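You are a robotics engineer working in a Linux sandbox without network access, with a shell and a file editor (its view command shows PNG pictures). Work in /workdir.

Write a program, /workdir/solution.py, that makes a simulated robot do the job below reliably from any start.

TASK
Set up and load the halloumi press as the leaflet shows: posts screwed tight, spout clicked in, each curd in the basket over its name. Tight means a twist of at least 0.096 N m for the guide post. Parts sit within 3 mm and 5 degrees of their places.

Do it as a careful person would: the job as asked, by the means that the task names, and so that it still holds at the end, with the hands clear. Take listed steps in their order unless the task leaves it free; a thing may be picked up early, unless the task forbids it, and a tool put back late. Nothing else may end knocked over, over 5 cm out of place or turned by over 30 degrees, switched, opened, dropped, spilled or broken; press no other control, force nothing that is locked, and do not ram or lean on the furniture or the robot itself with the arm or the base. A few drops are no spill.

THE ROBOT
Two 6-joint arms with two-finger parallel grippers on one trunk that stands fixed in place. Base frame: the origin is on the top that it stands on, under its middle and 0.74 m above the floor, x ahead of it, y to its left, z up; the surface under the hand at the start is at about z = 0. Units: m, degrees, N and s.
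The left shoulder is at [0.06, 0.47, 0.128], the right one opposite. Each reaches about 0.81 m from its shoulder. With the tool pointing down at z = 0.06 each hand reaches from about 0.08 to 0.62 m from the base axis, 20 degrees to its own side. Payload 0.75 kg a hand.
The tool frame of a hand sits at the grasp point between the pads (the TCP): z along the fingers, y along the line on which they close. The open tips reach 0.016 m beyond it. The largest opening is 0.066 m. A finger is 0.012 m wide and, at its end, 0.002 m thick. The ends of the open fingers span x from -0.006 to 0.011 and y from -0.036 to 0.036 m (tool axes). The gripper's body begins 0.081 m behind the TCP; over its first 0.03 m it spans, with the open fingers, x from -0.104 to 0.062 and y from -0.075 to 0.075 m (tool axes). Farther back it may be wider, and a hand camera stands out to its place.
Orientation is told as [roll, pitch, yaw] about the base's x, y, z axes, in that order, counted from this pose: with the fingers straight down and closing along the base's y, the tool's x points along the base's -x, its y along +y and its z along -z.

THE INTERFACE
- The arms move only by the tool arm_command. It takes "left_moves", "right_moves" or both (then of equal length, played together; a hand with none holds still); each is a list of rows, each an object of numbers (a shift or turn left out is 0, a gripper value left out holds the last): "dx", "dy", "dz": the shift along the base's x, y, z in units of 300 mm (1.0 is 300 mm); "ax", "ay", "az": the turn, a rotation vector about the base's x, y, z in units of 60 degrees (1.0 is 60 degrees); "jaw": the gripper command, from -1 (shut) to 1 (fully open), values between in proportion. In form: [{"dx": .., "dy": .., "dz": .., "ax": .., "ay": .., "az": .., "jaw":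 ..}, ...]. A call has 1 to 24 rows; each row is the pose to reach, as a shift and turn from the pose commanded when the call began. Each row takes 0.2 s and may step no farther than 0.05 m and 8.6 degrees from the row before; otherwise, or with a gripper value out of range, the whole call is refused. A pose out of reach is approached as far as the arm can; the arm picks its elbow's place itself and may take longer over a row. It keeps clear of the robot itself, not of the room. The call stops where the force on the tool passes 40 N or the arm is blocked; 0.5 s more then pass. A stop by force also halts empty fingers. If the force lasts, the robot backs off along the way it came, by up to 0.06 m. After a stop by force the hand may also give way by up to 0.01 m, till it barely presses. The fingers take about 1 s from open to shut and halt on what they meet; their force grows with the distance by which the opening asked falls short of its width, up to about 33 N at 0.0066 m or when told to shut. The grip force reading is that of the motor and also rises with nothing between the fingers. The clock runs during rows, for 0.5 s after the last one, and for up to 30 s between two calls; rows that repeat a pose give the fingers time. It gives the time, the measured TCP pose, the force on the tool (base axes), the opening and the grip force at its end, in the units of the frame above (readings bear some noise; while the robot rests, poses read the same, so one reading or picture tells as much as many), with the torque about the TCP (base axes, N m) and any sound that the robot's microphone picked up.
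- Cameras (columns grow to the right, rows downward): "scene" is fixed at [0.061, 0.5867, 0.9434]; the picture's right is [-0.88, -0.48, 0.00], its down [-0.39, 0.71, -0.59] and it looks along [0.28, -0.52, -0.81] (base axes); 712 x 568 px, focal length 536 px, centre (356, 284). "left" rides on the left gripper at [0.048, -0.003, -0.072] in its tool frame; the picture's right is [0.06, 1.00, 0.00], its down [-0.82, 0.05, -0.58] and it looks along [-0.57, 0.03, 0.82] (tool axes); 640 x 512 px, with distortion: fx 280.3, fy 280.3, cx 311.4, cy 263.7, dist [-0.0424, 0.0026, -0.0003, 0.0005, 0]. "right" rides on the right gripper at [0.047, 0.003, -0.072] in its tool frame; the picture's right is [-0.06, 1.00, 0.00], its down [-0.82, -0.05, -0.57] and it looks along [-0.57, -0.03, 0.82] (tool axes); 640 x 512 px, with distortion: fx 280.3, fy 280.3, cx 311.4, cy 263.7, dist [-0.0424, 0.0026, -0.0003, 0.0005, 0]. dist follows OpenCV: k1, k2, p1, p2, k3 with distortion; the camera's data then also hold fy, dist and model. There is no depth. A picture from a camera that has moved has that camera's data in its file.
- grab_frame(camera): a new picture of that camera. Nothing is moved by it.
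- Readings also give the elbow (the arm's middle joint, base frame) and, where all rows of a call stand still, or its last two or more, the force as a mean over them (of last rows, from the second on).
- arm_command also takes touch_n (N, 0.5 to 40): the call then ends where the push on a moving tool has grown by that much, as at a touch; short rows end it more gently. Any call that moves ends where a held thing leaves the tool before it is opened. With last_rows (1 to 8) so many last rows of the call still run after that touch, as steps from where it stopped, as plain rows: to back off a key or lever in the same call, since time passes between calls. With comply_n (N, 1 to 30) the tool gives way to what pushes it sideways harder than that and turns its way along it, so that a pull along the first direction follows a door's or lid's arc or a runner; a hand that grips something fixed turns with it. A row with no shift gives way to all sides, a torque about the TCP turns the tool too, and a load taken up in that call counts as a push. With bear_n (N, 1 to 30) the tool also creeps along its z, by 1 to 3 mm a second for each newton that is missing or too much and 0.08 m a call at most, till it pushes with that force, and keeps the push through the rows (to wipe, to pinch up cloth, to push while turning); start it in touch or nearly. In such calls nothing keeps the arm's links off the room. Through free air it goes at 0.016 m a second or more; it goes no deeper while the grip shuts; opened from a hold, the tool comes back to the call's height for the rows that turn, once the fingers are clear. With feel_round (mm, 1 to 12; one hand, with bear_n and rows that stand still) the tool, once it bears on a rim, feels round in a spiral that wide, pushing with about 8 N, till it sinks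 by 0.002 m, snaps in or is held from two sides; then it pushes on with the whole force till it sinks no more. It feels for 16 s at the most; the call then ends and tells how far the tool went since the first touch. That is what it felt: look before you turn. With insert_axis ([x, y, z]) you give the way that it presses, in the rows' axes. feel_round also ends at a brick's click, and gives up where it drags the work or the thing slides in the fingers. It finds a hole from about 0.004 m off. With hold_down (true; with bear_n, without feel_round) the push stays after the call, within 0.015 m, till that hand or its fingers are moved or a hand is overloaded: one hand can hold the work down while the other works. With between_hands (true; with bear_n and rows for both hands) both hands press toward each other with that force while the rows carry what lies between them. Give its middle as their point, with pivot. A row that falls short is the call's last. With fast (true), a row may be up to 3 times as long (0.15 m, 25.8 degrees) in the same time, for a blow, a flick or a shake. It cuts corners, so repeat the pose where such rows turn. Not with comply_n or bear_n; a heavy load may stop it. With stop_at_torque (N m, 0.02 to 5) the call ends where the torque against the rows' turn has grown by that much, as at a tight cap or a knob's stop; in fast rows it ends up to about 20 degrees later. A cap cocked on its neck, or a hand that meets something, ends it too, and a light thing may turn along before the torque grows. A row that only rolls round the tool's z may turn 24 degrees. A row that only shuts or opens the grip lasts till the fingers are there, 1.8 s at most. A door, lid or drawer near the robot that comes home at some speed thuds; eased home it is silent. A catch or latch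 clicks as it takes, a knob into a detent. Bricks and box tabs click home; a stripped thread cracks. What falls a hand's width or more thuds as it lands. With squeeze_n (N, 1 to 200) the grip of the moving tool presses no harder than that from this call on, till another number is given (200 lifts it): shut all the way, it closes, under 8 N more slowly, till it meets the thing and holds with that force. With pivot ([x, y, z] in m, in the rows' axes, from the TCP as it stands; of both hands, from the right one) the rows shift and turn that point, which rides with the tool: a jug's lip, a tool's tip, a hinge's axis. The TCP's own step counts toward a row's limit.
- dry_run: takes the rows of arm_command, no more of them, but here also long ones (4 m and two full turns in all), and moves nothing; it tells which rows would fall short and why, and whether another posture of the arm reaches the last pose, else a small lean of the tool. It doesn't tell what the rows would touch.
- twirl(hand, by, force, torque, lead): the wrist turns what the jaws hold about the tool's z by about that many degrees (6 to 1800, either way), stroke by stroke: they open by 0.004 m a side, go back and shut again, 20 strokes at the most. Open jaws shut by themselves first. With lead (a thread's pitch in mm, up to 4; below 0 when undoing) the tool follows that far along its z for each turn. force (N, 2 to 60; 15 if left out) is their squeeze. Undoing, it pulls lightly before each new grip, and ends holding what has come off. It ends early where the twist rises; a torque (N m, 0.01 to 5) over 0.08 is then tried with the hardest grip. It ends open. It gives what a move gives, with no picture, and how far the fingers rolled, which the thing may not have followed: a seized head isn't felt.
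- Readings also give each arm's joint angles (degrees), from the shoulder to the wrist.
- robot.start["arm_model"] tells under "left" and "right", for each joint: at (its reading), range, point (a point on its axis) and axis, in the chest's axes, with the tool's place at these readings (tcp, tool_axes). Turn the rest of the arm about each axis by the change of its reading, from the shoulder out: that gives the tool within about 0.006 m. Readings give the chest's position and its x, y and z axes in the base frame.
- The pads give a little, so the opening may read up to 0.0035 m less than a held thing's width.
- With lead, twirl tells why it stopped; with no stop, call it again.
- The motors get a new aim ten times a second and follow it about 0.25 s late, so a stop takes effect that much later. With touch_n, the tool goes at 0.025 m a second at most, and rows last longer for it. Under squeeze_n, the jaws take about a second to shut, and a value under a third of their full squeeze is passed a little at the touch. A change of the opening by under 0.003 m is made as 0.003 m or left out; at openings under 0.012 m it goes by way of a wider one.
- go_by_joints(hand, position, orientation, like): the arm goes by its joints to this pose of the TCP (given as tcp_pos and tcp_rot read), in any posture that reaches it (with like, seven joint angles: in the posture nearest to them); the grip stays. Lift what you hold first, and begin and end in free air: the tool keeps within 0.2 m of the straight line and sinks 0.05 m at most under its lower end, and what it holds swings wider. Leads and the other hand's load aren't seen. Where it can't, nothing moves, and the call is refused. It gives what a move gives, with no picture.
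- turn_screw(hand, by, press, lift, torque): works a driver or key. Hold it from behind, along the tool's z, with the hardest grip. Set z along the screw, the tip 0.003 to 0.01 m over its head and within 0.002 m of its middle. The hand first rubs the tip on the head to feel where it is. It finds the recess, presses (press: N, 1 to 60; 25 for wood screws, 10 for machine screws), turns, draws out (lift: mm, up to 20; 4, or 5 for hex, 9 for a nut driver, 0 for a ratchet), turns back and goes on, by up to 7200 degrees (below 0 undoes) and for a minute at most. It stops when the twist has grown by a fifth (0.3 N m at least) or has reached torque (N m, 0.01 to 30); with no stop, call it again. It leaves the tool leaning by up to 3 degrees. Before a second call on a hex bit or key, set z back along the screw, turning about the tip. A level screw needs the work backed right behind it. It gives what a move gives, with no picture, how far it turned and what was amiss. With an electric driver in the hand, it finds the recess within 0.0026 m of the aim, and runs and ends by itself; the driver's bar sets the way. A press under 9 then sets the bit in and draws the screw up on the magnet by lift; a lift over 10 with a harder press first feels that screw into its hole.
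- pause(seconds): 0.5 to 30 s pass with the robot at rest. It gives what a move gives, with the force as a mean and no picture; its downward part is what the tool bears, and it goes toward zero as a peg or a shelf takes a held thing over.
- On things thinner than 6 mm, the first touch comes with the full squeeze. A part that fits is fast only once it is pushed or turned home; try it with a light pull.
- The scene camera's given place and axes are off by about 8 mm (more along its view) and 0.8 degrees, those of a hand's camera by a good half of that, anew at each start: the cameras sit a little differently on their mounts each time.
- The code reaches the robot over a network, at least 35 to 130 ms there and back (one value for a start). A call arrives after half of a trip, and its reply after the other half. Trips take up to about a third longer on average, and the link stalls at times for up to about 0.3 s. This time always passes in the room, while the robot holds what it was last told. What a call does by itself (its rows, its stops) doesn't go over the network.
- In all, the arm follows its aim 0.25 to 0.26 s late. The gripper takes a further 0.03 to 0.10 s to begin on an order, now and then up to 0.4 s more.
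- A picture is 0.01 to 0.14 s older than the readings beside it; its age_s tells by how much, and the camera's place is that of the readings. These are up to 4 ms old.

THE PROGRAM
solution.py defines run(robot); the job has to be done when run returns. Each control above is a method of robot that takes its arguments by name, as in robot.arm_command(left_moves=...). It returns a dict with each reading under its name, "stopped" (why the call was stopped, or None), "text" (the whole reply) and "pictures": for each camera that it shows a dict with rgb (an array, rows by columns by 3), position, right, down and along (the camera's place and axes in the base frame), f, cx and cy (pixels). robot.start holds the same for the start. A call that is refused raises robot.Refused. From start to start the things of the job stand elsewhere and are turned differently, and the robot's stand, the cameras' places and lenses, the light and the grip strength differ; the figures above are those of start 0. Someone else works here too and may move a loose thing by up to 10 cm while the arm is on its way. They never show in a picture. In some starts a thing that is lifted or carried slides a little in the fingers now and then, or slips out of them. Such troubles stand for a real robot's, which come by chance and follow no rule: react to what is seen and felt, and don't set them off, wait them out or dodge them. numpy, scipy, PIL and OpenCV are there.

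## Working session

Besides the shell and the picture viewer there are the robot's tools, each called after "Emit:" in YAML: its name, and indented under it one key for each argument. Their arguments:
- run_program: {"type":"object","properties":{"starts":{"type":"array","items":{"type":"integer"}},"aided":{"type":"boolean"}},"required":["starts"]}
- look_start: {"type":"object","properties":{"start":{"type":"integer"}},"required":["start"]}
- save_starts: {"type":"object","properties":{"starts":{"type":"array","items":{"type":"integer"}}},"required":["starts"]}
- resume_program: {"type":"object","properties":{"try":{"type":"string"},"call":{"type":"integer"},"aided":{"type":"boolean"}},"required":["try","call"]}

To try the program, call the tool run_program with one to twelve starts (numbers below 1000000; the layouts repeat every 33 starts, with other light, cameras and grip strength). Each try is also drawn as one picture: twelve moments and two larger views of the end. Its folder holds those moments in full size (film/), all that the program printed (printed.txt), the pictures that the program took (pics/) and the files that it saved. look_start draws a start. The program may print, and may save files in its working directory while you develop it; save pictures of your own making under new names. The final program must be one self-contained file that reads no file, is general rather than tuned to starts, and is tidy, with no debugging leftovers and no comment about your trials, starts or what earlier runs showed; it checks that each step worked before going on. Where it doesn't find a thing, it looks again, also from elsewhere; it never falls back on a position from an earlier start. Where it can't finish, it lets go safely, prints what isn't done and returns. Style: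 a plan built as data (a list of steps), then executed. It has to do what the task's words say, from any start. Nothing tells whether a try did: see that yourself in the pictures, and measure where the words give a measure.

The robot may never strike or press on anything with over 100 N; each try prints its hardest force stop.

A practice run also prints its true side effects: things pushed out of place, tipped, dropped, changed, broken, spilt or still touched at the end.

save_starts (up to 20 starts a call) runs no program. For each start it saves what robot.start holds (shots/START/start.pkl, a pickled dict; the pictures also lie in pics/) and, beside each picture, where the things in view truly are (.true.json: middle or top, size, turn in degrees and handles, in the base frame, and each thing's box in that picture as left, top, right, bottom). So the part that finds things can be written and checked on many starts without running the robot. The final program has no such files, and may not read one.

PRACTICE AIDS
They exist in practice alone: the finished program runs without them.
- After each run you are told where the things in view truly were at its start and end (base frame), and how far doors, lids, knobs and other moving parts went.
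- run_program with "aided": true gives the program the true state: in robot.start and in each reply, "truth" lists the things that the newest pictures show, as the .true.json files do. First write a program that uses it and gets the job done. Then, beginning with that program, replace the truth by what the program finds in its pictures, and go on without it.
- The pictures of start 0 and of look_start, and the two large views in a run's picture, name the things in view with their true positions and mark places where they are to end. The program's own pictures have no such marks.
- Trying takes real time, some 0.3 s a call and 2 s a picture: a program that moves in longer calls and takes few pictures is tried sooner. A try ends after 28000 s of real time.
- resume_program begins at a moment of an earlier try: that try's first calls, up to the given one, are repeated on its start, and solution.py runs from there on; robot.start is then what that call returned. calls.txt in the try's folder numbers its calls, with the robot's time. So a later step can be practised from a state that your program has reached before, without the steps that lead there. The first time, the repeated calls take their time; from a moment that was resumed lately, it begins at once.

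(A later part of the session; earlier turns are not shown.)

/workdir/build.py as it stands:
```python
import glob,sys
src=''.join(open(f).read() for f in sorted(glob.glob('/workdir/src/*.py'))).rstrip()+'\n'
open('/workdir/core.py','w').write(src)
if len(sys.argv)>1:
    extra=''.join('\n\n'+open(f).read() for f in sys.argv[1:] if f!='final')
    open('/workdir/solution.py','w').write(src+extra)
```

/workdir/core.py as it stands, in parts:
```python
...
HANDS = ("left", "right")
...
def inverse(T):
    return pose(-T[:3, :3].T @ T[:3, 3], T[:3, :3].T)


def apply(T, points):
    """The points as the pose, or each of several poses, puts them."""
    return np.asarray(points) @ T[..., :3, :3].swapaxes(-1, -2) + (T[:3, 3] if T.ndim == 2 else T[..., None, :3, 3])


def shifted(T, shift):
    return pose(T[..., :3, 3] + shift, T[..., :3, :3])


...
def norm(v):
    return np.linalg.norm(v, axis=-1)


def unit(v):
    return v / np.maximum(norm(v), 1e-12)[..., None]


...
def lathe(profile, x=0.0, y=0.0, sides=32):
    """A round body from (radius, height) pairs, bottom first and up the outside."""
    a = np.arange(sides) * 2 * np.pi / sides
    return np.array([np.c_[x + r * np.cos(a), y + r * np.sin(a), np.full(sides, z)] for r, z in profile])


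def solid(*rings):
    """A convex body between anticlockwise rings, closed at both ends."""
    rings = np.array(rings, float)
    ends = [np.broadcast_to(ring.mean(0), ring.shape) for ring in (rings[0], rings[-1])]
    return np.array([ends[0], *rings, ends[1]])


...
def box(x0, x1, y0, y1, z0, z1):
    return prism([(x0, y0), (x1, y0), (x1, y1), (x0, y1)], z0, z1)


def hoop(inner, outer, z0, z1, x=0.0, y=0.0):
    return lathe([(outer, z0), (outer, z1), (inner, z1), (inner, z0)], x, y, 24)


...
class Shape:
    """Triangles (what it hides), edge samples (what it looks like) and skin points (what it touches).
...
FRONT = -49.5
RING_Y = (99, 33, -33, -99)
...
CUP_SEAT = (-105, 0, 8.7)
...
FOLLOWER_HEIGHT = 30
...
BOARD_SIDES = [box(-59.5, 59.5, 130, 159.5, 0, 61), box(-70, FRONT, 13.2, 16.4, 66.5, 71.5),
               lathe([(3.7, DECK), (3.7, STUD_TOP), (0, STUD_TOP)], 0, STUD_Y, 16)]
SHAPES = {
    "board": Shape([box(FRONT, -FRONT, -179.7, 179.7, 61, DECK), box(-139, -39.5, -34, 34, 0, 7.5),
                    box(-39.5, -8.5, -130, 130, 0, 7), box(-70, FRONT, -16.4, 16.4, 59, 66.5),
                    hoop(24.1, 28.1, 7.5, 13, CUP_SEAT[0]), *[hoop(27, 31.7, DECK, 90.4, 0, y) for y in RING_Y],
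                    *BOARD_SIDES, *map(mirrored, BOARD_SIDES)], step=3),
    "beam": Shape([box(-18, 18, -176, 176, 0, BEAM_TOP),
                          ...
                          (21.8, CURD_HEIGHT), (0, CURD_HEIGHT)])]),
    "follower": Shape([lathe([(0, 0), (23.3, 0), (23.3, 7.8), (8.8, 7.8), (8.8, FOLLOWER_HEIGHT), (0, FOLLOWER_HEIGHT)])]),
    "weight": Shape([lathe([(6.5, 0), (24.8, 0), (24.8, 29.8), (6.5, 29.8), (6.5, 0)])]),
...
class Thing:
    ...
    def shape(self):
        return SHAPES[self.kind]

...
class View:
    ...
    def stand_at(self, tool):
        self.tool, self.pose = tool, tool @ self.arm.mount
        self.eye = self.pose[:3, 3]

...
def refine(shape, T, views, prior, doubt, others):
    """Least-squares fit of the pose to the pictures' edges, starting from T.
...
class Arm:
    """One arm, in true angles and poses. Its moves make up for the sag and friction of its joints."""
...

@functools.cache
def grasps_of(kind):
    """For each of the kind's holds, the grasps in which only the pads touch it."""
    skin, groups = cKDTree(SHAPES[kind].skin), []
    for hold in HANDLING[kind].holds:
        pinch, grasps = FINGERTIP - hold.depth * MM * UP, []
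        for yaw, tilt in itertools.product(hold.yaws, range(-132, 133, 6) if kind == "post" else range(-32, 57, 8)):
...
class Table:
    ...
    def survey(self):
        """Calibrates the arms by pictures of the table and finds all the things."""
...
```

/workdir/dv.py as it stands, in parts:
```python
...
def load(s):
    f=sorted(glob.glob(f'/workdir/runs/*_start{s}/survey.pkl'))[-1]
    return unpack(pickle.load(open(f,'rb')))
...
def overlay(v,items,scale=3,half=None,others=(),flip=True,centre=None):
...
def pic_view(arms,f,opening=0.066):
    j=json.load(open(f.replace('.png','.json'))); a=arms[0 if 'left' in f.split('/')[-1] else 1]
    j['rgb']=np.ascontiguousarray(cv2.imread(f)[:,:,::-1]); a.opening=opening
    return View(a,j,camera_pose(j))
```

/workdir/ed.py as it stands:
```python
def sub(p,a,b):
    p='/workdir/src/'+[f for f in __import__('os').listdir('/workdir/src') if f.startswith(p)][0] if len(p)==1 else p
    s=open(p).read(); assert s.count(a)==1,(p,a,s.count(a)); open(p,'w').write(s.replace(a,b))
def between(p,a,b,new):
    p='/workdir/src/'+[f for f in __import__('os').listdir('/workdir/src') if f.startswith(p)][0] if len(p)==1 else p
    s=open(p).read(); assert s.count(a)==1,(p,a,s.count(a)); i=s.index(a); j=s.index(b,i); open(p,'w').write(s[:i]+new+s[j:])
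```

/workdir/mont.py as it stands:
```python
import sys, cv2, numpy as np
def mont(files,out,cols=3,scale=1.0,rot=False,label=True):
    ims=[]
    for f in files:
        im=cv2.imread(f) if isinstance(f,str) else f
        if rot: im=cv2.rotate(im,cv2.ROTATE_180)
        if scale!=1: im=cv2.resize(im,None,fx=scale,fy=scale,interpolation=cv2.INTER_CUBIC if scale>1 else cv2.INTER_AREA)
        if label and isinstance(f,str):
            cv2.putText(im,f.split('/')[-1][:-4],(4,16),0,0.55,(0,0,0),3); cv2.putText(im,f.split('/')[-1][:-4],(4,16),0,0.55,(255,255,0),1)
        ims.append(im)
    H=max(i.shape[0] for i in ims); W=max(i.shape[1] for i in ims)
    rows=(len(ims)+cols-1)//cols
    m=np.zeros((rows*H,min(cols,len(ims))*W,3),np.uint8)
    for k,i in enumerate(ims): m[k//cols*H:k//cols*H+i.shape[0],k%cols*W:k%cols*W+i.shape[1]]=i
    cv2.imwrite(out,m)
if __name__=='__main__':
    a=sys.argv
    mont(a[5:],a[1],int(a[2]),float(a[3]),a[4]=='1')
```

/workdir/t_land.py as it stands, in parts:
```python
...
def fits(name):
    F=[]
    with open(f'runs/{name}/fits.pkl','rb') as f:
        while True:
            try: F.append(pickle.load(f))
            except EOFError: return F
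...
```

View /workdir/v/a.png

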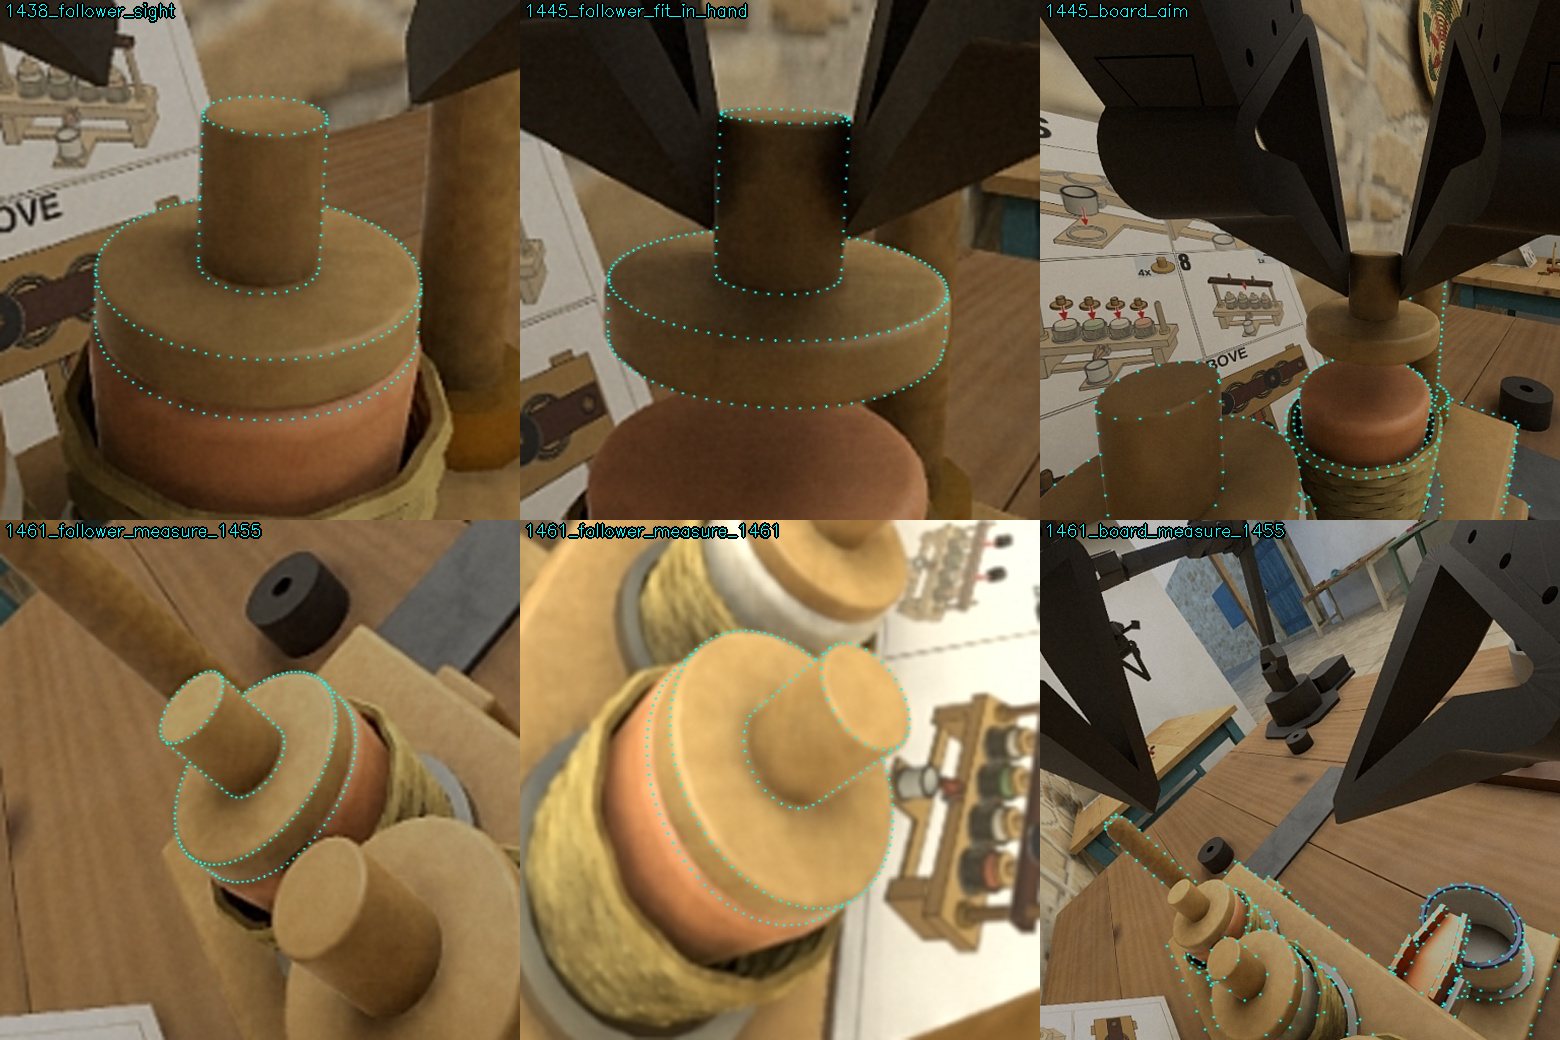

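```bash
cd /workdir && python3 t_land.py 030_start{22,23,25,26,27,29,30} | grep "^follower\|^curd [0-9]* [0-9]* [0-9]* \[" | cut -c1-170; cat dv.py | head -60; ls runs/030_start25/pics | head -5
```

```text
follower 8.0 23 1053 L cam -1 err [-0.1  0.4] z 0.4 miss [-0.3  0.3] h 0.6 slide [ 0.1  0.7  0.5 -0.1  0.2  0.0] w [16.8 18.0]
follower 8.0 27 1056 L cam -1 err [-0.8  0.1] z -1.2 miss [-0.2  0.1] h 0.0 slide [-0.6  0.2  0.5  0.0 -0.1  0.0] w [16.7 20.1]
follower 16.0 23 1101 L cam -1 err [-0.3  0.6] z -0.3 miss [-0.2  0.5] h 0.5 slide [-0.2  0.5  0.3 -0.2  0.3  0.0] w [16.8 19.0]
follower 16.0 26 1315 L cam +1 err [ 0.8 -1.1] z 0.6 miss [ 0.4 -0.4] h 0.5 slide [ 0.3  0.7 -0.1  0.2 -0.5  0.0] w [16.8 19.3]
follower 16.0 27 1108 L cam -1 err [-0.9  0.3] z -0.9 miss [ 0.0  0.0] h 0.6 slide [ 0.2  0.6  0.3 -0.1 -1.7  0.0] w [16.7 20.9]
follower 16.0 29 1057 L cam +1 err [ 0.1 -0.0] z -0.2 miss [ 0.6 -0.5] h -0.2 slide [ 0.1  0.6  0.7  0.8 -0.4  0.3] w [16.7 17.4]
follower 16.0 30 1047 L cam +1 err [ 0.0 -0.4] z -0.7 miss [-0.0  0.2] h 0.5 slide [ 0.5 -0.1  0.4  0.1 -0.1  0.0] w [16.6 17.5]
follower 24.0 23 1152 R cam +1 err [-0.6 -0.7] z 0.2 miss [-0.6  0.0] h 0.7 slide [ 0.4 -0.3 -0.9  0.1 -0.0  0.1] w [16.6 18.8]
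follower 24.0 25 1174 L cam +1 err [-0.1 -0.3] z -0.4 miss [-0.1  0.3] h -0.5 slide [-0.1  0.2  0.4 -0.0 -0.3 -0.0] w [16.7 19.6]
follower 24.0 25 1223 L cam -1 err [-1.3 -1.0] z -0.9 miss [-0.4 -0.3] h 0.6 slide [-0.7  0.8  0.1 -0.0  0.1  0.0] w [16.7 18.3]
follower 24.0 25 1289 L cam -1 err [-1.1 -0.1] z -0.9 miss [-0.3  0.2] h 0.2 slide [ 0.3  0.7 -0.5 -0.0  0.3  0.0] w [16.7 19.5]
follower 24.0 26 1369 L cam -1 err [-0.5 -0.4] z 0.2 miss [ 0.3  0.4] h 0.7 slide [-0.3  0.8  0.2 -0.0  2.3  0.0] w [16.7 19.2]
follower 24.0 27 1159 L cam -1 err [-1.2 -0.7] z -0.8 miss [ 0.1 -0.3] h 0.1 slide [-0.6  0.6  0.8 -0.1  2.9  0.0] w [16.7 20.1]
follower 24.0 29 1116 L cam -1 err [-0.6 -0.7] z -0.0 miss [ 0.4 -0.1] h -0.7 slide [-0.9  0.2  0.3  0.2 -0.1 -0.1] w [16.7 17.6]
follower 24.0 30 1095 L cam -1 err [-1.0 -0.2] z -0.3 miss [-0.4  0.1] h 0.7 slide [-0.4 -0.2 -0.6  0.2  3.4 -0.1] w [16.9 17.0]
follower 32.0 22 1092 L cam +1 err [ 0.1 -0.4] z 0.0 miss [-0.2 -0.2] h 0.4 slide [ 0.1  1.1 -0.2 -0.0 -0.1 -0.0] w [16.9 18.3]
follower 32.0 25 1337 L cam -1 err [-1.3 -0.2] z -1.2 miss [-0.2  0.1] h -1.1 slide [-2.1  0.7  1.5  0.3  1.2 -0.1] w [16.7 17.5]
follower 32.0 26 1414 L cam -1 err [-0.4 -0.6] z 0.2 miss [-0.5 -0.4] h 0.0 slide [-0.2  0.6 -0.3  0.0  2.9 -0.0] w [16.8 17.5]
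follower 32.0 27 1207 L cam +1 err [-0.6 -0.1] z -0.7 miss [-0.4 -0.0] h 0.4 slide [-0.6  0.3  0.3  0.1 -0.0  0.1] w [16.7 20.0]
follower 32.0 29 1163 L cam -1 err [-0.1  0.0] z -0.4 miss [ 0.5 -0.1] h 0.1 slide [-1.4  0.2  1.5  0.2  2.5 -0.1] w [16.9 17.0]
follower 32.0 30 1146 L cam -1 err [-1.1 -0.8] z -0.1 miss [ 0.2 -0.4] h 0.2 slide [-0.5  0.0  0.2  0.1  1.4 -0.1] w [16.9 16.9]
follower 40.0 22 1198 L cam -1 err [-1.0 -1.0] z -0.1 miss [ 0.0 -0.5] h 0.3 slide [-0.6  0.6  0.3  0.1  1.3 -0.1] w [16.7 15.6]
follower 40.0 23 1259 L cam -1 err [-1.8  0.1] z -0.3 miss [-0.1 -0.2] h -0.5 slide [-0.3  0.6  1.2  0.8  2.3 -0.5] w [16.6 19.0]
follower 40.0 25 1391 L cam -1 err [-1.4 -0.4] z -1.3 miss [-0.4 -0.3] h 0.3 slide [-0.9  0.5  1.4  0.0  0.4 -0.0] w [16.7 17.5]
follower 40.0 26 1466 L cam -1 err [-0.3 -1.0] z -0.1 miss [ 0.4 -0.5] h 0.4 slide [-1.1  0.8  1.2  0.4  1.1 -0.5] w [16.7 19.2]
follower 40.0 29 1215 L cam -1 err [-0.8  0.4] z -0.3 miss [ 0.2  0.1] h -0.7 slide [-1.1  0.1  2.0  0.1  1.4 -0.0] w [16.5 17.0]
follower 40.0 30 1194 L cam -1 err [-1.1 -0.5] z -0.1 miss [ 0.0 -0.1] h 0.5 slide [-1.0 -0.3  1.7 -0.0  1.3  0.2] w [16.6 16.8]
follower 48.0 22 1251 L cam -1 err [-0.9 -0.4] z -0.2 miss [ 0.3  0.1] h -0.3 slide [-1.0  0.6  1.2 -0.0  0.4 -0.0] w [16.7 15.9]
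follower 48.0 22 1298 R cam -1 err [-1.3  0.2] z -0.4 miss [ 0.4  0.4] h -0.0 slide [-1.1 -0.0  1.6  0.0  0.5 -0.1] w [16.7 19.9]
follower 48.0 25 1461 L cam -1 err [-1.0 -0.5] z -1.5 miss [ 0.4  0.2] h -0.3 slide [-1.6  0.8  1.8  0.1  1.0 -0.2] w [17.0 18.2]
follower 48.0 25 1529 L cam -1 err [-1.3  0.1] z -1.4 miss [-0.1  0.6] h -0.4 slide [ 0.3  1.0  0.6  0.0  0.5 -0.0] w [16.7 19.5]
follower 48.0 25 1600 L cam -1 err [-2.4  0.8] z -1.3 miss [ 0.0  0.0] h 0.0 slide [-0.8  0.7  0.7 -0.0  0.7  0.0] w [16.7 17.4]
follower 48.0 25 1675 L cam -1 err [-1.5  0.3] z -1.4 miss [ 0.0  0.2] h -1.1 slide [-0.5  0.7  0.5  0.1  0.4 -0.1] w [16.7 18.2]
curd 0 20 5 [-0.0 -0.2] [ 0.4  0.3]
curd 20 35 15 [-0.1 -0.1] [ 1.1  0.9]
curd 35 60 14 [-0.6 -0.1] [ 1.0  0.5]
follower 0 20 7 [-0.2 -0.0] [ 0.4  0.4]
follower 20 35 14 [-0.6 -0.4] [ 0.5  0.3]
follower 35 60 12 [-1.3 -0.2] [ 0.4  0.4]
import pickle, types, json, glob, time
from core import *
import core
np.set_printoptions(precision=2,suppress=True,linewidth=170)
def unpack(D):
    arms={}
    for h,d in D['arms'].items():
        a=Arm.__new__(Arm); a.__dict__.update(d); arms[h]=a
    views=[]
    for d in D['views']:
        v=View.__new__(View); v.__dict__.update(d); v.arm=arms[d['arm']]; v.rgb=cv2.imdecode(d['rgb'],1)
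        v.colour=cv2.GaussianBlur(v.rgb.astype(np.float32),(0,0),0.6)@OPPONENT.T; v.locate(); views.append(v)
    return arms,views
def load(s):
    f=sorted(glob.glob(f'/workdir/runs/*_start{s}/survey.pkl'))[-1]
    return unpack(pickle.load(open(f,'rb')))
def truth(s):
    out={}
    for f in glob.glob(f'/workdir/shots/{s%33}/pics/*.true.json'):
        d=json.load(open(f))
        for t in (d if isinstance(d,list) else d.get('things',d)):
            p=t['centre']; out[(t['name'],tuple(np.round(p,2)))]=t
    return list(out.values())
def overlay(v,items,scale=3,half=None,others=(),flip=True,centre=None):
    P=[v.project(apply(T,s.points[v.outline(s,T,others)])) for s,T in items]
    A=np.vstack(P) if sum(map(len,P)) else np.array([[320,256.]])
    if half is None: x0,y0,w,h=0,0,640,512
    else:
        c=(A.min(0)+A.max(0))/2 if centre is None else centre; x0=int(np.clip(c[0]-half,0,640-2*half)); y0=int(np.clip(c[1]-half,0,512-2*half)); w=h=2*half
    im=cv2.resize(v.rgb[y0:y0+h,x0:x0+w,::-1],None,fx=scale,fy=scale,interpolation=cv2.INTER_CUBIC)
    for p in P:
        for u in (p-[x0,y0]+.5)*scale-.5: cv2.circle(im,(int(round(u[0]*8)),int(round(u[1]*8))),7 if scale>1.4 else 3,(255,255,0),-1,cv2.LINE_AA,3)
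    return cv2.rotate(im,cv2.ROTATE_180) if flip else im
from mont import mont
def state(run,n):
    d=pickle.load(open(f'/workdir/state/{run}_{n}.pkl','rb')); arms=[]
    for s in d['arms']:
        a=Arm.__new__(Arm); a.__dict__.update(s); arms.append(a)
    return arms,[Thing(**t) for t in d['things']]
def pic_view(arms,f,opening=0.066):
    j=json.load(open(f.replace('.png','.json'))); a=arms[0 if 'left' in f.split('/')[-1] else 1]
    j['rgb']=np.ascontiguousarray(cv2.imread(f)[:,:,::-1]); a.opening=opening
    return View(a,j,camera_pose(j))
000_left.json
000_left.png
000_right.json
000_right.png
000_scene.json
```

```bash
cd /workdir && cat > t_fol.py <<'E'
from dv import *
from t_land import fits
import sys
def views_of(name,r,arms):
    V=[]
    for v in r['views']:
        f=glob.glob(f"runs/{name}/pics/{v['call']:03d}_{v['hand']}.png")
        if not f: return None
        w=pic_view(arms,f[0],v['opening']); w.stand_at(v['tool']); V.append(w)
    return V
def arms_of(name):
    D=pickle.load(open(f'runs/{name}/survey.pkl','rb')); arms=[]
    for h in HANDS:
        a=Arm.__new__(Arm); a.__dict__.update(D['arms'][h]); arms.append(a)
    return arms
if __name__=='__main__':
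    ims=[]
    for name,n in (('030_start25',1445),('030_start22',1280),('030_start29',1200),('030_start30',1180)):
        arms=arms_of(name); r=min([r for r in fits(name) if r['kind']=='follower' and r['caller']=='fit_in_hand'],key=lambda r:abs(r['n']-n))
        v=views_of(name,r,arms)[0]
        ims.append(overlay(v,[(SHAPES['follower'],r['U'])],5,80))
    mont(ims,'v/a.png',2)
E
ls runs/030_start25/pics | sed -n '30,36p'; python3 t_fol.py
```

```text
036_left.png
041_right.json
041_right.png
044_right.json
044_right.png
046_right.json
046_right.pngTraceback (most recent call last):
  File "/workdir/t_fol.py", line 20, in <module>
    v=views_of(name,r,arms)[0]
      ~~~~~~~~~~~~~~~~~~~~~^^^
TypeError: 'NoneType' object is not subscriptable
```

```bash
cd /workdir && ls runs/030_start25/pics | grep png | awk -F_ '$1>300' | sort -n | tr '\n' ' ' | cut -c1-600; ls runs/030_start25/pics | wc -l; sed -n '1440,1447p' runs/030_start25/calls.txt | cut -c1-100; grep -c grab_frame runs/030_start25/calls.txt
```

```text
316_right.png 319_right.png 321_right.png 323_right.png 325_right.png 328_right.png 338_right.png 347_right.png 357_right.png 366_right.png 377_right.png 385_right.png 398_right.png 406_right.png 414_right.png 431_left.png 443_right.png 451_left.png 458_right.png 465_left.png 468_left.png 478_right.png 486_left.png 494_right.png 500_left.png 506_right.png 510_right.png 512_right.png 518_right.png 521_right.png 526_right.png 530_right.png 536_right.png 553_left.png 563_right.png 571_left.png 575_left.png 580_left.png 586_left.png 615_left.png 622_right.png 630_left.png 632_left.png 636_left.png
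606
1440 3737.9 s arm_command
1441 3739.7 s arm_command
1442 3739.8 s grab_frame
1443 3743.4 s arm_command
1444 3746.8 s arm_command
1445 3746.9 s grab_frame
1446 3749.5 s arm_command
1447 3751.2 s arm_command
300
```

```bash
cd /workdir && ls runs/030_start25/pics | grep png | sort -n | tail -5 | tr '\n' ' '; grep grab_frame runs/030_start25/calls.txt | tail -5 | cut -c1-40;  ls runs/030_start25/pics | grep png | sort -n | head -12 | tr '\n' ' '; grep grab_frame runs/030_start25/calls.txt | head -9 | cut -c1-40
```

```text
1936_right.png 1940_right.png 1945_right.png 1970_right.png 1974_right.png 1858 4875.1 s grab_frame
1862 4882.2 s grab_frame
1867 4897.2 s grab_frame
1892 4946.3 s grab_frame
1896 4960.3 s grab_frame
000_left.png 000_right.png 000_scene.png 007_left.png 009_left.png 012_left.png 014_left.png 018_left.png 021_left.png 023_left.png 026_left.png 028_left.png 5 15.2 s grab_frame
7 19.1 s grab_frame
9 22.6 s grab_frame
11 26.7 s grab_frame
14 34.0 s grab_frame
16 38.3 s grab_frame
18 41.4 s grab_frame
20 45.4 s grab_frame
22 48.9 s grab_frame
```

```bash
cd /workdir && python3 - <<'E'
from ed import *
sub('t_fol.py','''        f=glob.glob(f"runs/{name}/pics/{v['call']:03d}_{v['hand']}.png")
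        if not f: return None
        w=pic_view(arms,f[0],v['opening'])''','''        w=pic_view(arms,picmap(name)[v['call']],v['opening'])''')
sub('t_fol.py','def views_of','''@functools.cache
def picmap(name):
    calls=[int(l.split()[0]) for l in open(f'runs/{name}/calls.txt') if 'grab_frame' in l]
    pics=sorted(glob.glob(f'runs/{name}/pics/*.png'),key=lambda f:int(f.split('/')[-1].split('_')[0]))[3:]
    return dict(zip(calls,pics))
def views_of''')
E
python3 t_fol.py
```

```text
(no output)
```

View /workdir/v/a.png

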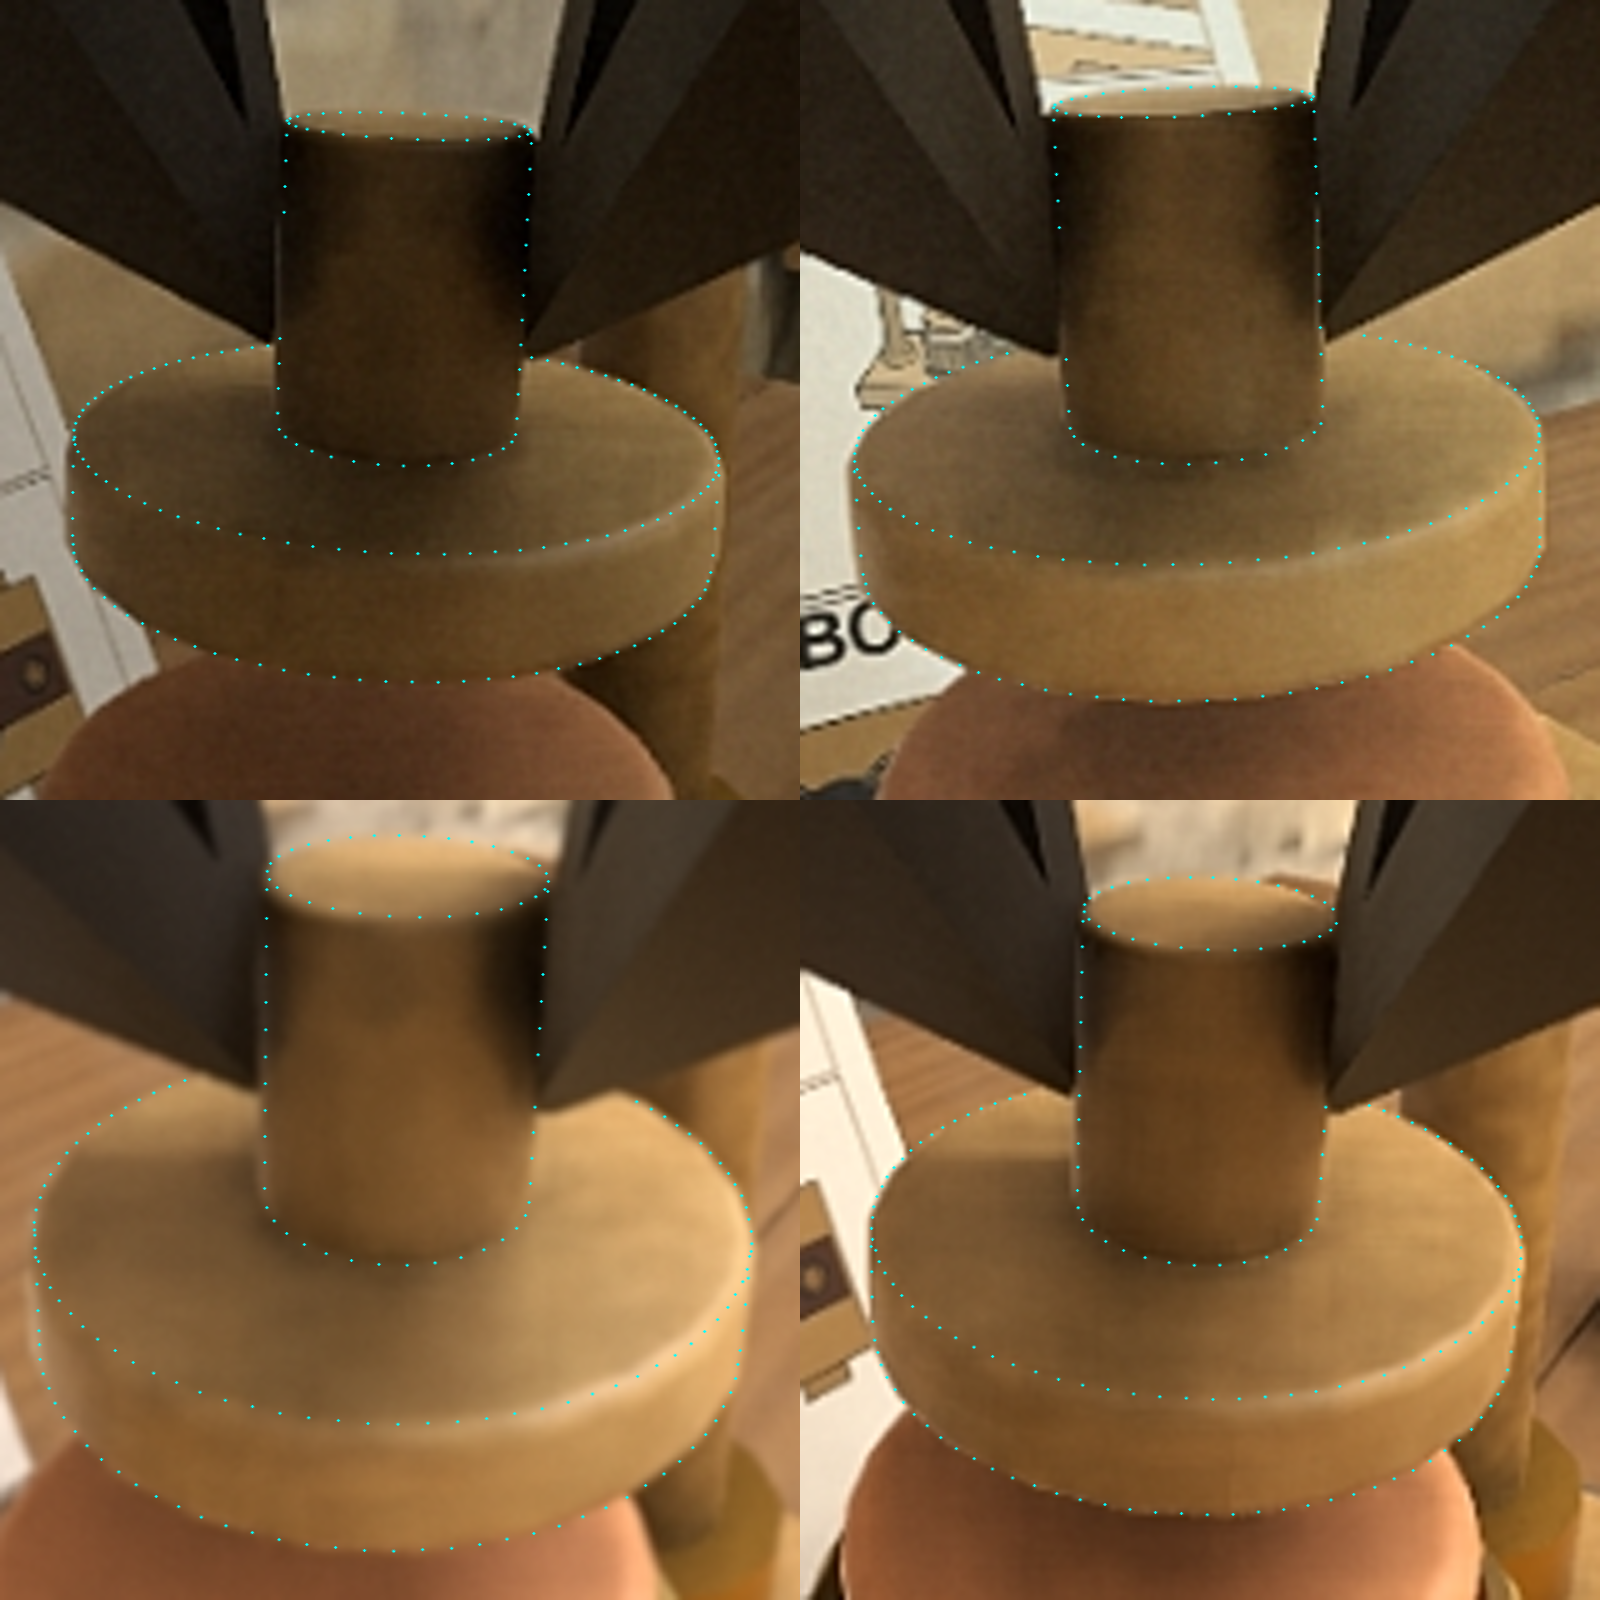

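```bash
cd /workdir && cat > t_fol2.py <<'E'
from t_fol import *
data=[]
for name in ('030_start22','030_start25','030_start26','030_start29','030_start30','030_start23'):
    arms=arms_of(name); F=[r for r in fits(name) if r['kind']=='follower']
    for i,r in enumerate(F):
        if r['caller']=='fit_in_hand' and F[i-1]['caller']=='sight':
            data.append((F[i-1],views_of(name,F[i-1],arms),r,views_of(name,r,arms)))
print(len(data))
def test(label,shape):
    rows=[]
    for s,sv,h,hv in data:
        O=[Thing(k,T) for k,T in s['others'] if norm(T[:2,3]-s['T'][:2,3])<.1 and k!='leaflet']
        U,f=refine(shape,s['U'],sv,s['T'],s['doubt'],O); d=U[:3,3]-s['U'][:3,3]
        P=shifted(h['T'],d); V,g=refine(shape,h['U'],hv,P,h['doubt'],[])
        c=apply(V,shape.centre); los=unit(c-hv[0].eye)
        rows.append((np.degrees(np.arcsin(-los[2])),f,g,(c-apply(P,shape.centre))@los*1e3,U[2,3]*1e3 if U[2,3]<.05 else np.nan,(V[:3,3]-h['U'][:3,3])@los*1e3))
    R=np.array(rows); lo=R[:,0]<32
    print(label,'| low view',lo.sum(),np.nanmean(R[lo,1:],0),'sd %.2f'%R[lo,3].std(),'| high',np.nanmean(R[~lo,1:],0),'sd %.2f'%R[~lo,3].std(),flush=True)
def prof(R,h,c,r,cs,H=30): return Shape([lathe([(0,0),(R-c,0),(R,c),(R,h-c),(R-c,h),(r,h),(r,H-cs),(r-cs,H),(0,H)])])
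test('old',SHAPES['follower'])
for a in [(23.5,8,.8,9,.8),(23.5,8,.5,9,.5),(23.5,8,1,9,1),(23.7,8,.8,9,.8),(23.3,8,.8,8.9,.6),(23.5,8,.8,8.8,.5),(24,8,1,9,1)]: test(a,prof(*a))
E
python3 t_fol2.py
```

```text
29
old | low view 13 [0.82 0.78 1.06 0.24 0.05] sd 0.60 | high [ 0.91  0.85  0.05 -0.03 -0.01] sd 0.30
(23.5, 8, 0.8, 9, 0.8) | low view 13 [ 0.94  0.9  -0.06  0.18 -0.39] sd 0.39 | high [ 0.92  0.93 -0.15 -0.14 -0.04] sd 0.19
(23.5, 8, 0.5, 9, 0.5) | low view 13 [ 0.91  0.9   0.07 -0.17  0.19] sd 0.48 | high [ 0.93  0.92 -0.18 -0.53  0.4 ] sd 0.22
(23.5, 8, 1, 9, 1) | low view 13 [ 0.93  0.9  -0.06  0.43 -0.75] sd 0.40 | high [ 0.92  0.92 -0.13  0.12 -0.33] sd 0.18
(23.7, 8, 0.8, 9, 0.8) | low view 13 [ 0.93  0.89 -0.04 -0.19  0.28] sd 0.38 | high [ 0.93  0.92 -0.29 -0.92  0.7 ] sd 0.18
(23.3, 8, 0.8, 8.9, 0.6) | low view 13 [ 0.95  0.91 -0.02  0.52 -0.97] sd 0.39 | high [ 0.93  0.93  0.    0.62 -0.75] sd 0.20
(23.5, 8, 0.8, 8.8, 0.5) | low view 13 [ 0.95  0.91 -0.03  0.19 -0.42] sd 0.40 | high [ 0.95  0.94 -0.17 -0.09 -0.13] sd 0.19
(24, 8, 1, 9, 1) | low view 13 [ 0.88  0.85  0.21 -0.6   1.12] sd 0.53 | high [ 0.9   0.88 -0.31 -1.9   1.74] sd 0.26
```

```bash
cd /workdir && python3 - <<'E'
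from ed import *
sub('b','''    "follower": Shape([lathe([(0, 0), (23.3, 0), (23.3, 7.8), (8.8, 7.8), (8.8, FOLLOWER_HEIGHT), (0, FOLLOWER_HEIGHT)])]),''',
'''    "follower": Shape([lathe([(0, 0), (22.65, 0), (23.45, 0.8), (23.45, 7.2), (22.65, 8), (8.8, 8), (8.8, 29.5),
                              (8.3, FOLLOWER_HEIGHT), (0, FOLLOWER_HEIGHT)])]),''')
E
python3 build.py; cat > t_brd.py <<'E'
from t_fol import *
ims=[]
for name,n in (('030_start30',640),('030_start29',700)):
    arms=arms_of(name); r=min([r for r in fits(name) if r['kind']=='board' and r['caller']=='aim'],key=lambda r:abs(r['n']-n))
    v=views_of(name,r,arms)[0]
    ims.append(overlay(v,[(SHAPES['board'],r['U'])],3,None,[Thing(k,T) for k,T in r['others']])[300:1200])
mont(ims,'v/a.png',1)
E
python3 t_brd.py
```

```text
(no output)
```

View /workdir/v/a.png

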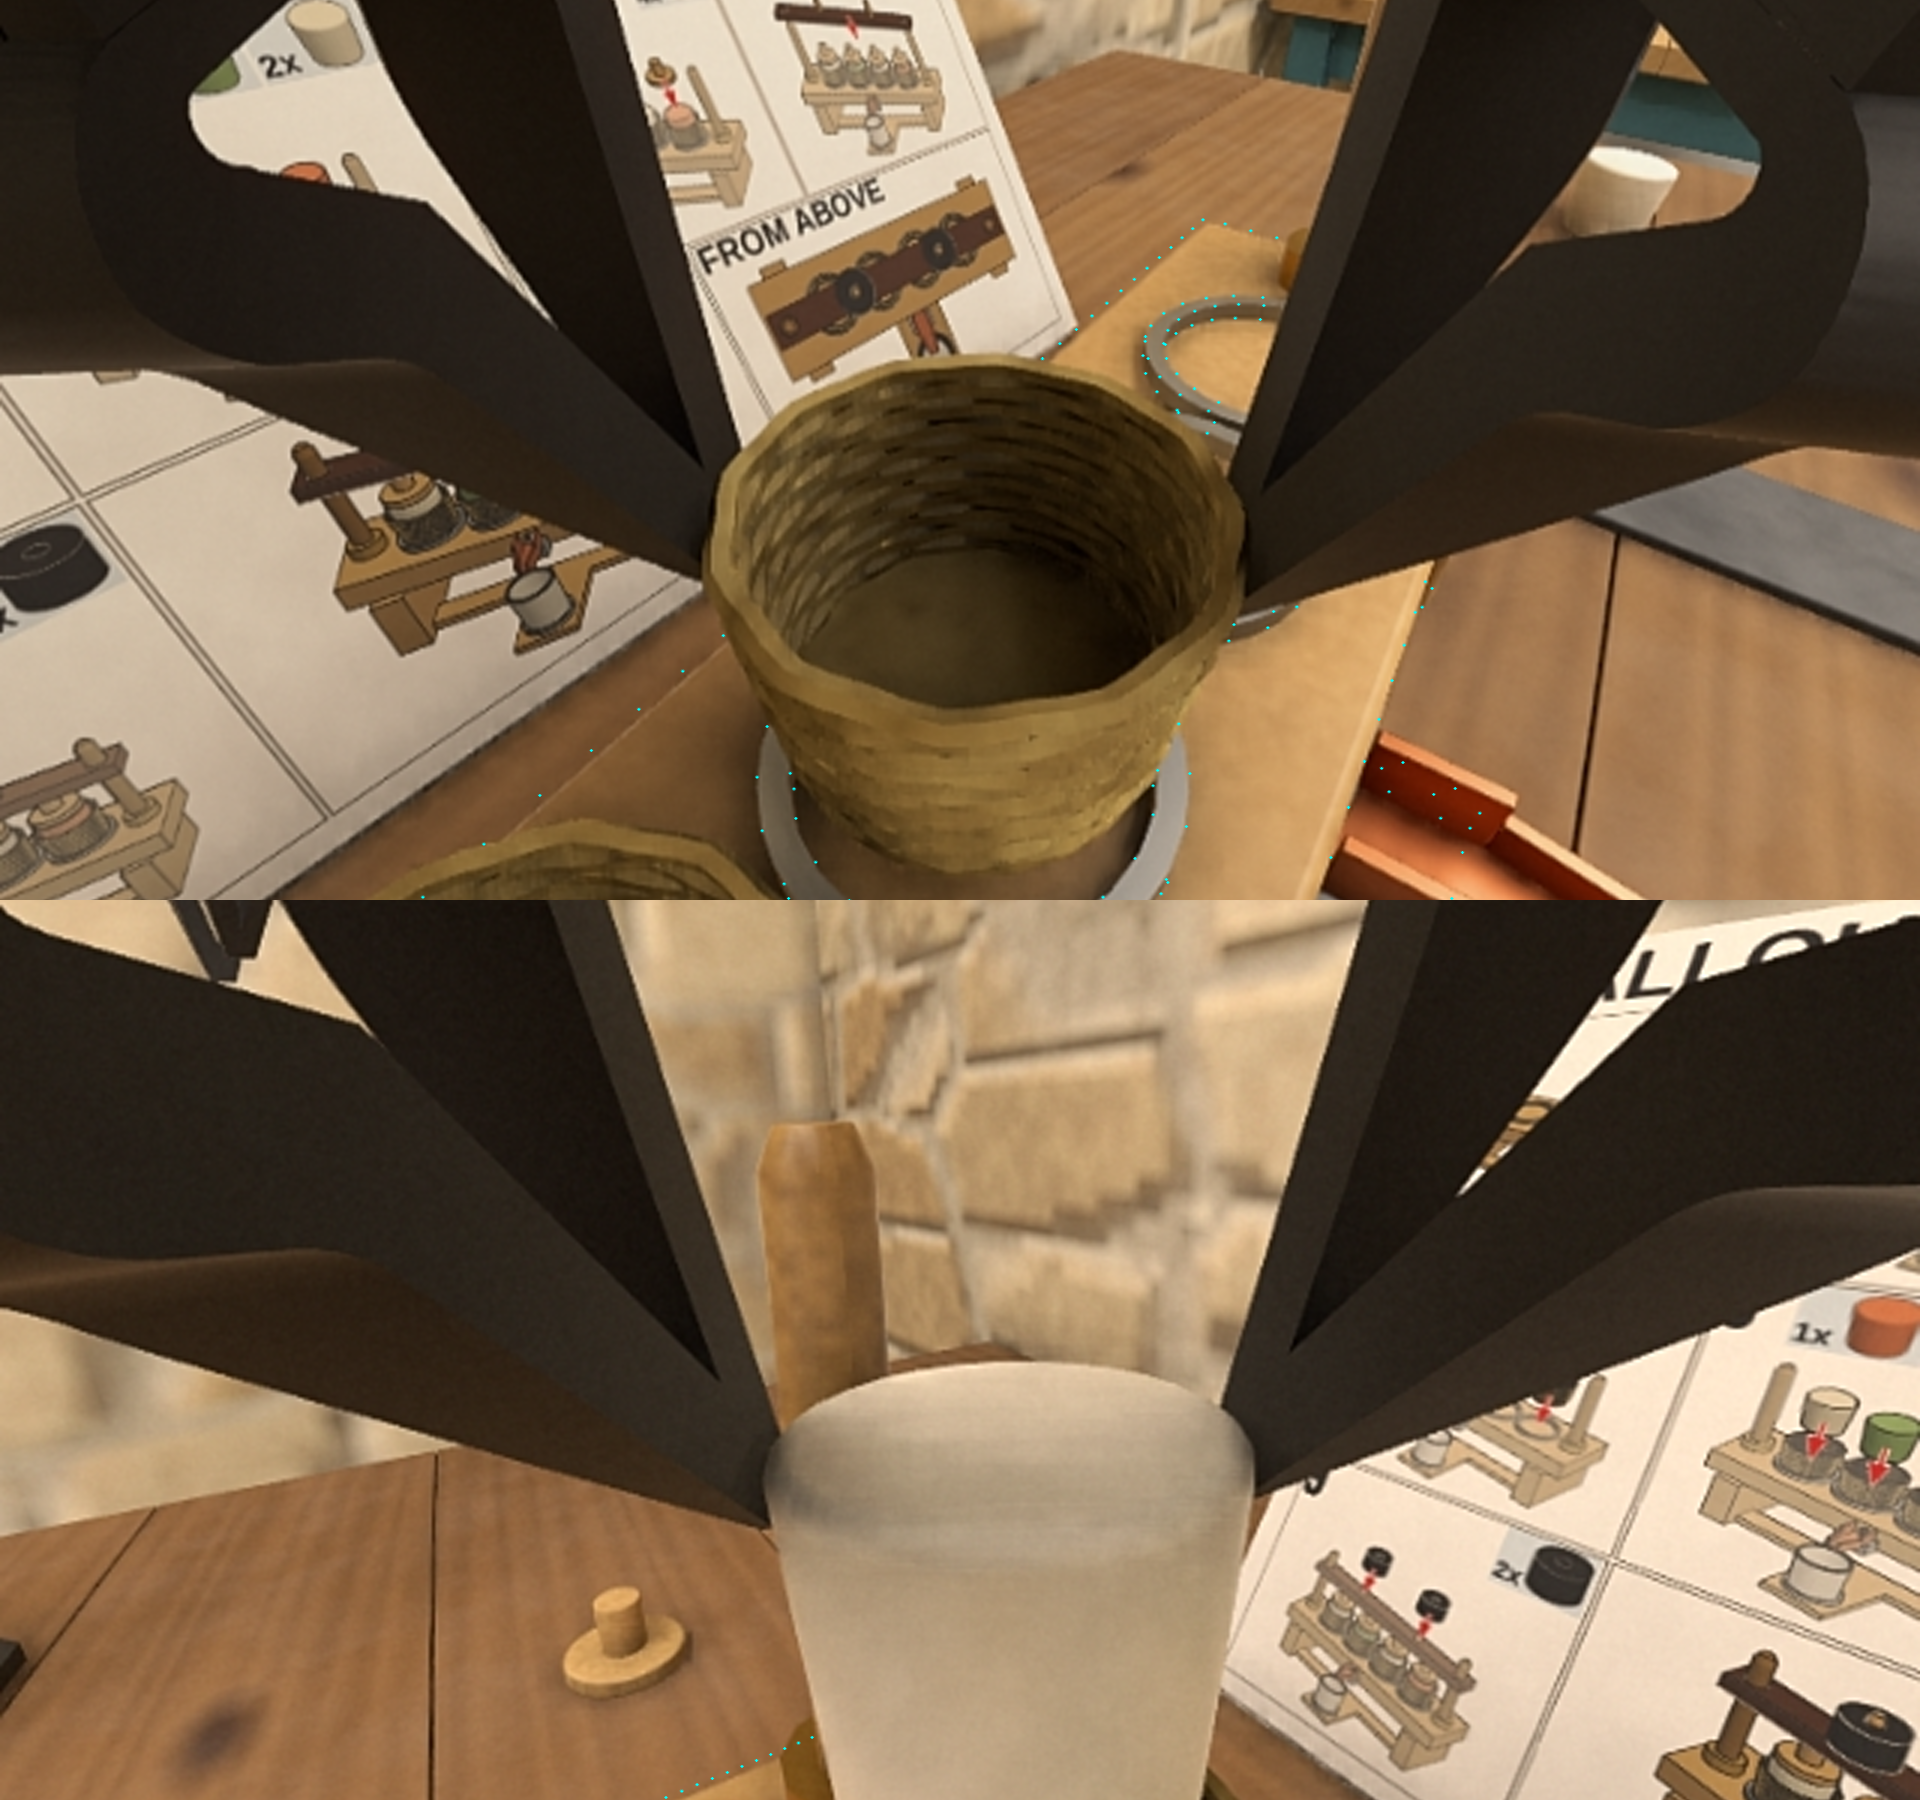

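```bash
cd /workdir && cat > t_brd2.py <<'E'
from t_fol import *
import os
data=[]
for name in ('030_start22','030_start25','030_start26','030_start29','030_start30','030_start23','030_start27'):
    arms=arms_of(name); S=sorted(int(f.split('_')[-1][:-4]) for f in glob.glob(f'state/{name}_*.pkl'))
    for r in fits(name):
        if r['kind']=='board' and r['n']<S[6] and (r['caller']=='aim' or (r['caller']=='measure' and len(r['views'])==2)):
            d=pickle.load(open(f'state/{name}_{max(s for s in S if s<r["n"])}.pkl','rb'))
            O=[Thing(k,T) for k,T in r['others']]+[Thing(**t) for t in d['things'] if t['placed']]
            data.append((r,views_of(name,r,arms),[o for o in O if norm(o.centre-r['U'][:3,3])<.3 and o.kind!='leaflet']))
print(len(data))
def slab(x,y,z0,z1,c): return solid(*[[(-x+i,-y+i,z),(x-i,-y+i,z),(x-i,y-i,z),(-x+i,y-i,z)] for i,z in ((c,z0),(0,z0+c),(0,z1-c),(c,z1))])
def board(W=49.5,L=179.7,c=0,D=86,z0=61,ring=(27,31.7,90.4)):
    return Shape([slab(W,L,z0,D,c) if c else box(-W,W,-L,L,z0,D), box(-139, -39.5, -34, 34, 0, 7.5),
                    box(-39.5, -8.5, -130, 130, 0, 7), box(-70, FRONT, -16.4, 16.4, 59, 66.5),
                    hoop(24.1, 28.1, 7.5, 13, CUP_SEAT[0]), *[hoop(ring[0], ring[1], D, ring[2], 0, y) for y in RING_Y],
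                    *BOARD_SIDES, *map(mirrored, BOARD_SIDES)], step=3)
def test(label,shape):
    rows=[]
    for r,V,O in data:
        U,f=refine(shape,r['U'],V,r['T'],3*r['doubt'],O)
        rows.append((r['caller']=='aim',f,*(apply(inverse(r['T'])@U,[0,0,.086])-[0,0,.086])*1e3))
    R=np.array(rows); a=R[:,0]>0
    print(label,'aim %.3f'%R[a,1].mean(),R[a,2:].mean(0),R[a,2:].std(0),'measure %.3f'%R[~a,1].mean(),R[~a,2:].mean(0),R[~a,2:].std(0),flush=True)
if __name__=='__main__':
    for k in [{},dict(W=50,L=180,c=1),dict(W=50,L=180,c=2),dict(W=50,L=180,c=1.5),dict(W=50,L=180,c=2.5),dict(W=50,L=180,c=2,D=85,ring=(27,31.7,90))]: test(k,board(**k))
E
time python3 t_brd2.py
```

```text
99
{} aim 0.861 [ 0.18 -0.08 -0.73] [0.89 1.05 1.2 ] measure 0.751 [ 0.03 -0.01 -0.48] [0.46 0.64 1.02]
{'W': 50, 'L': 180, 'c': 1} aim 0.880 [ 0.22 -0.07 -0.81] [0.79 1.07 1.18] measure 0.779 [ 0.07 -0.01 -0.55] [0.46 0.65 1.04]
{'W': 50, 'L': 180, 'c': 2} aim 0.897 [ 0.11 -0.16 -0.57] [0.62 1.07 1.12] measure 0.802 [ 0.05 -0.03 -0.51] [0.43 0.64 1.01]
{'W': 50, 'L': 180, 'c': 1.5} aim 0.894 [ 0.16 -0.13 -0.7 ] [0.78 1.09 1.13] measure 0.794 [ 0.05 -0.01 -0.53] [0.45 0.64 1.03]
{'W': 50, 'L': 180, 'c': 2.5} aim 0.896 [ 0.08 -0.21 -0.44] [0.59 1.08 1.12] measure 0.803 [ 0.01 -0.04 -0.44] [0.42 0.64 0.99]
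{'W': 50, 'L': 180, 'c': 2, 'D': 85, 'ring': (27, 31.7, 90)} aim 0.860 [-0.04 -0.22 -0.03] [0.71 1.21 1.19] measure 0.800 [-0.01 -0.02  0.1 ] [0.44 0.65 1.  ]
real	0m32.640s
user	1m1.421s
sys	0m0.347s
```

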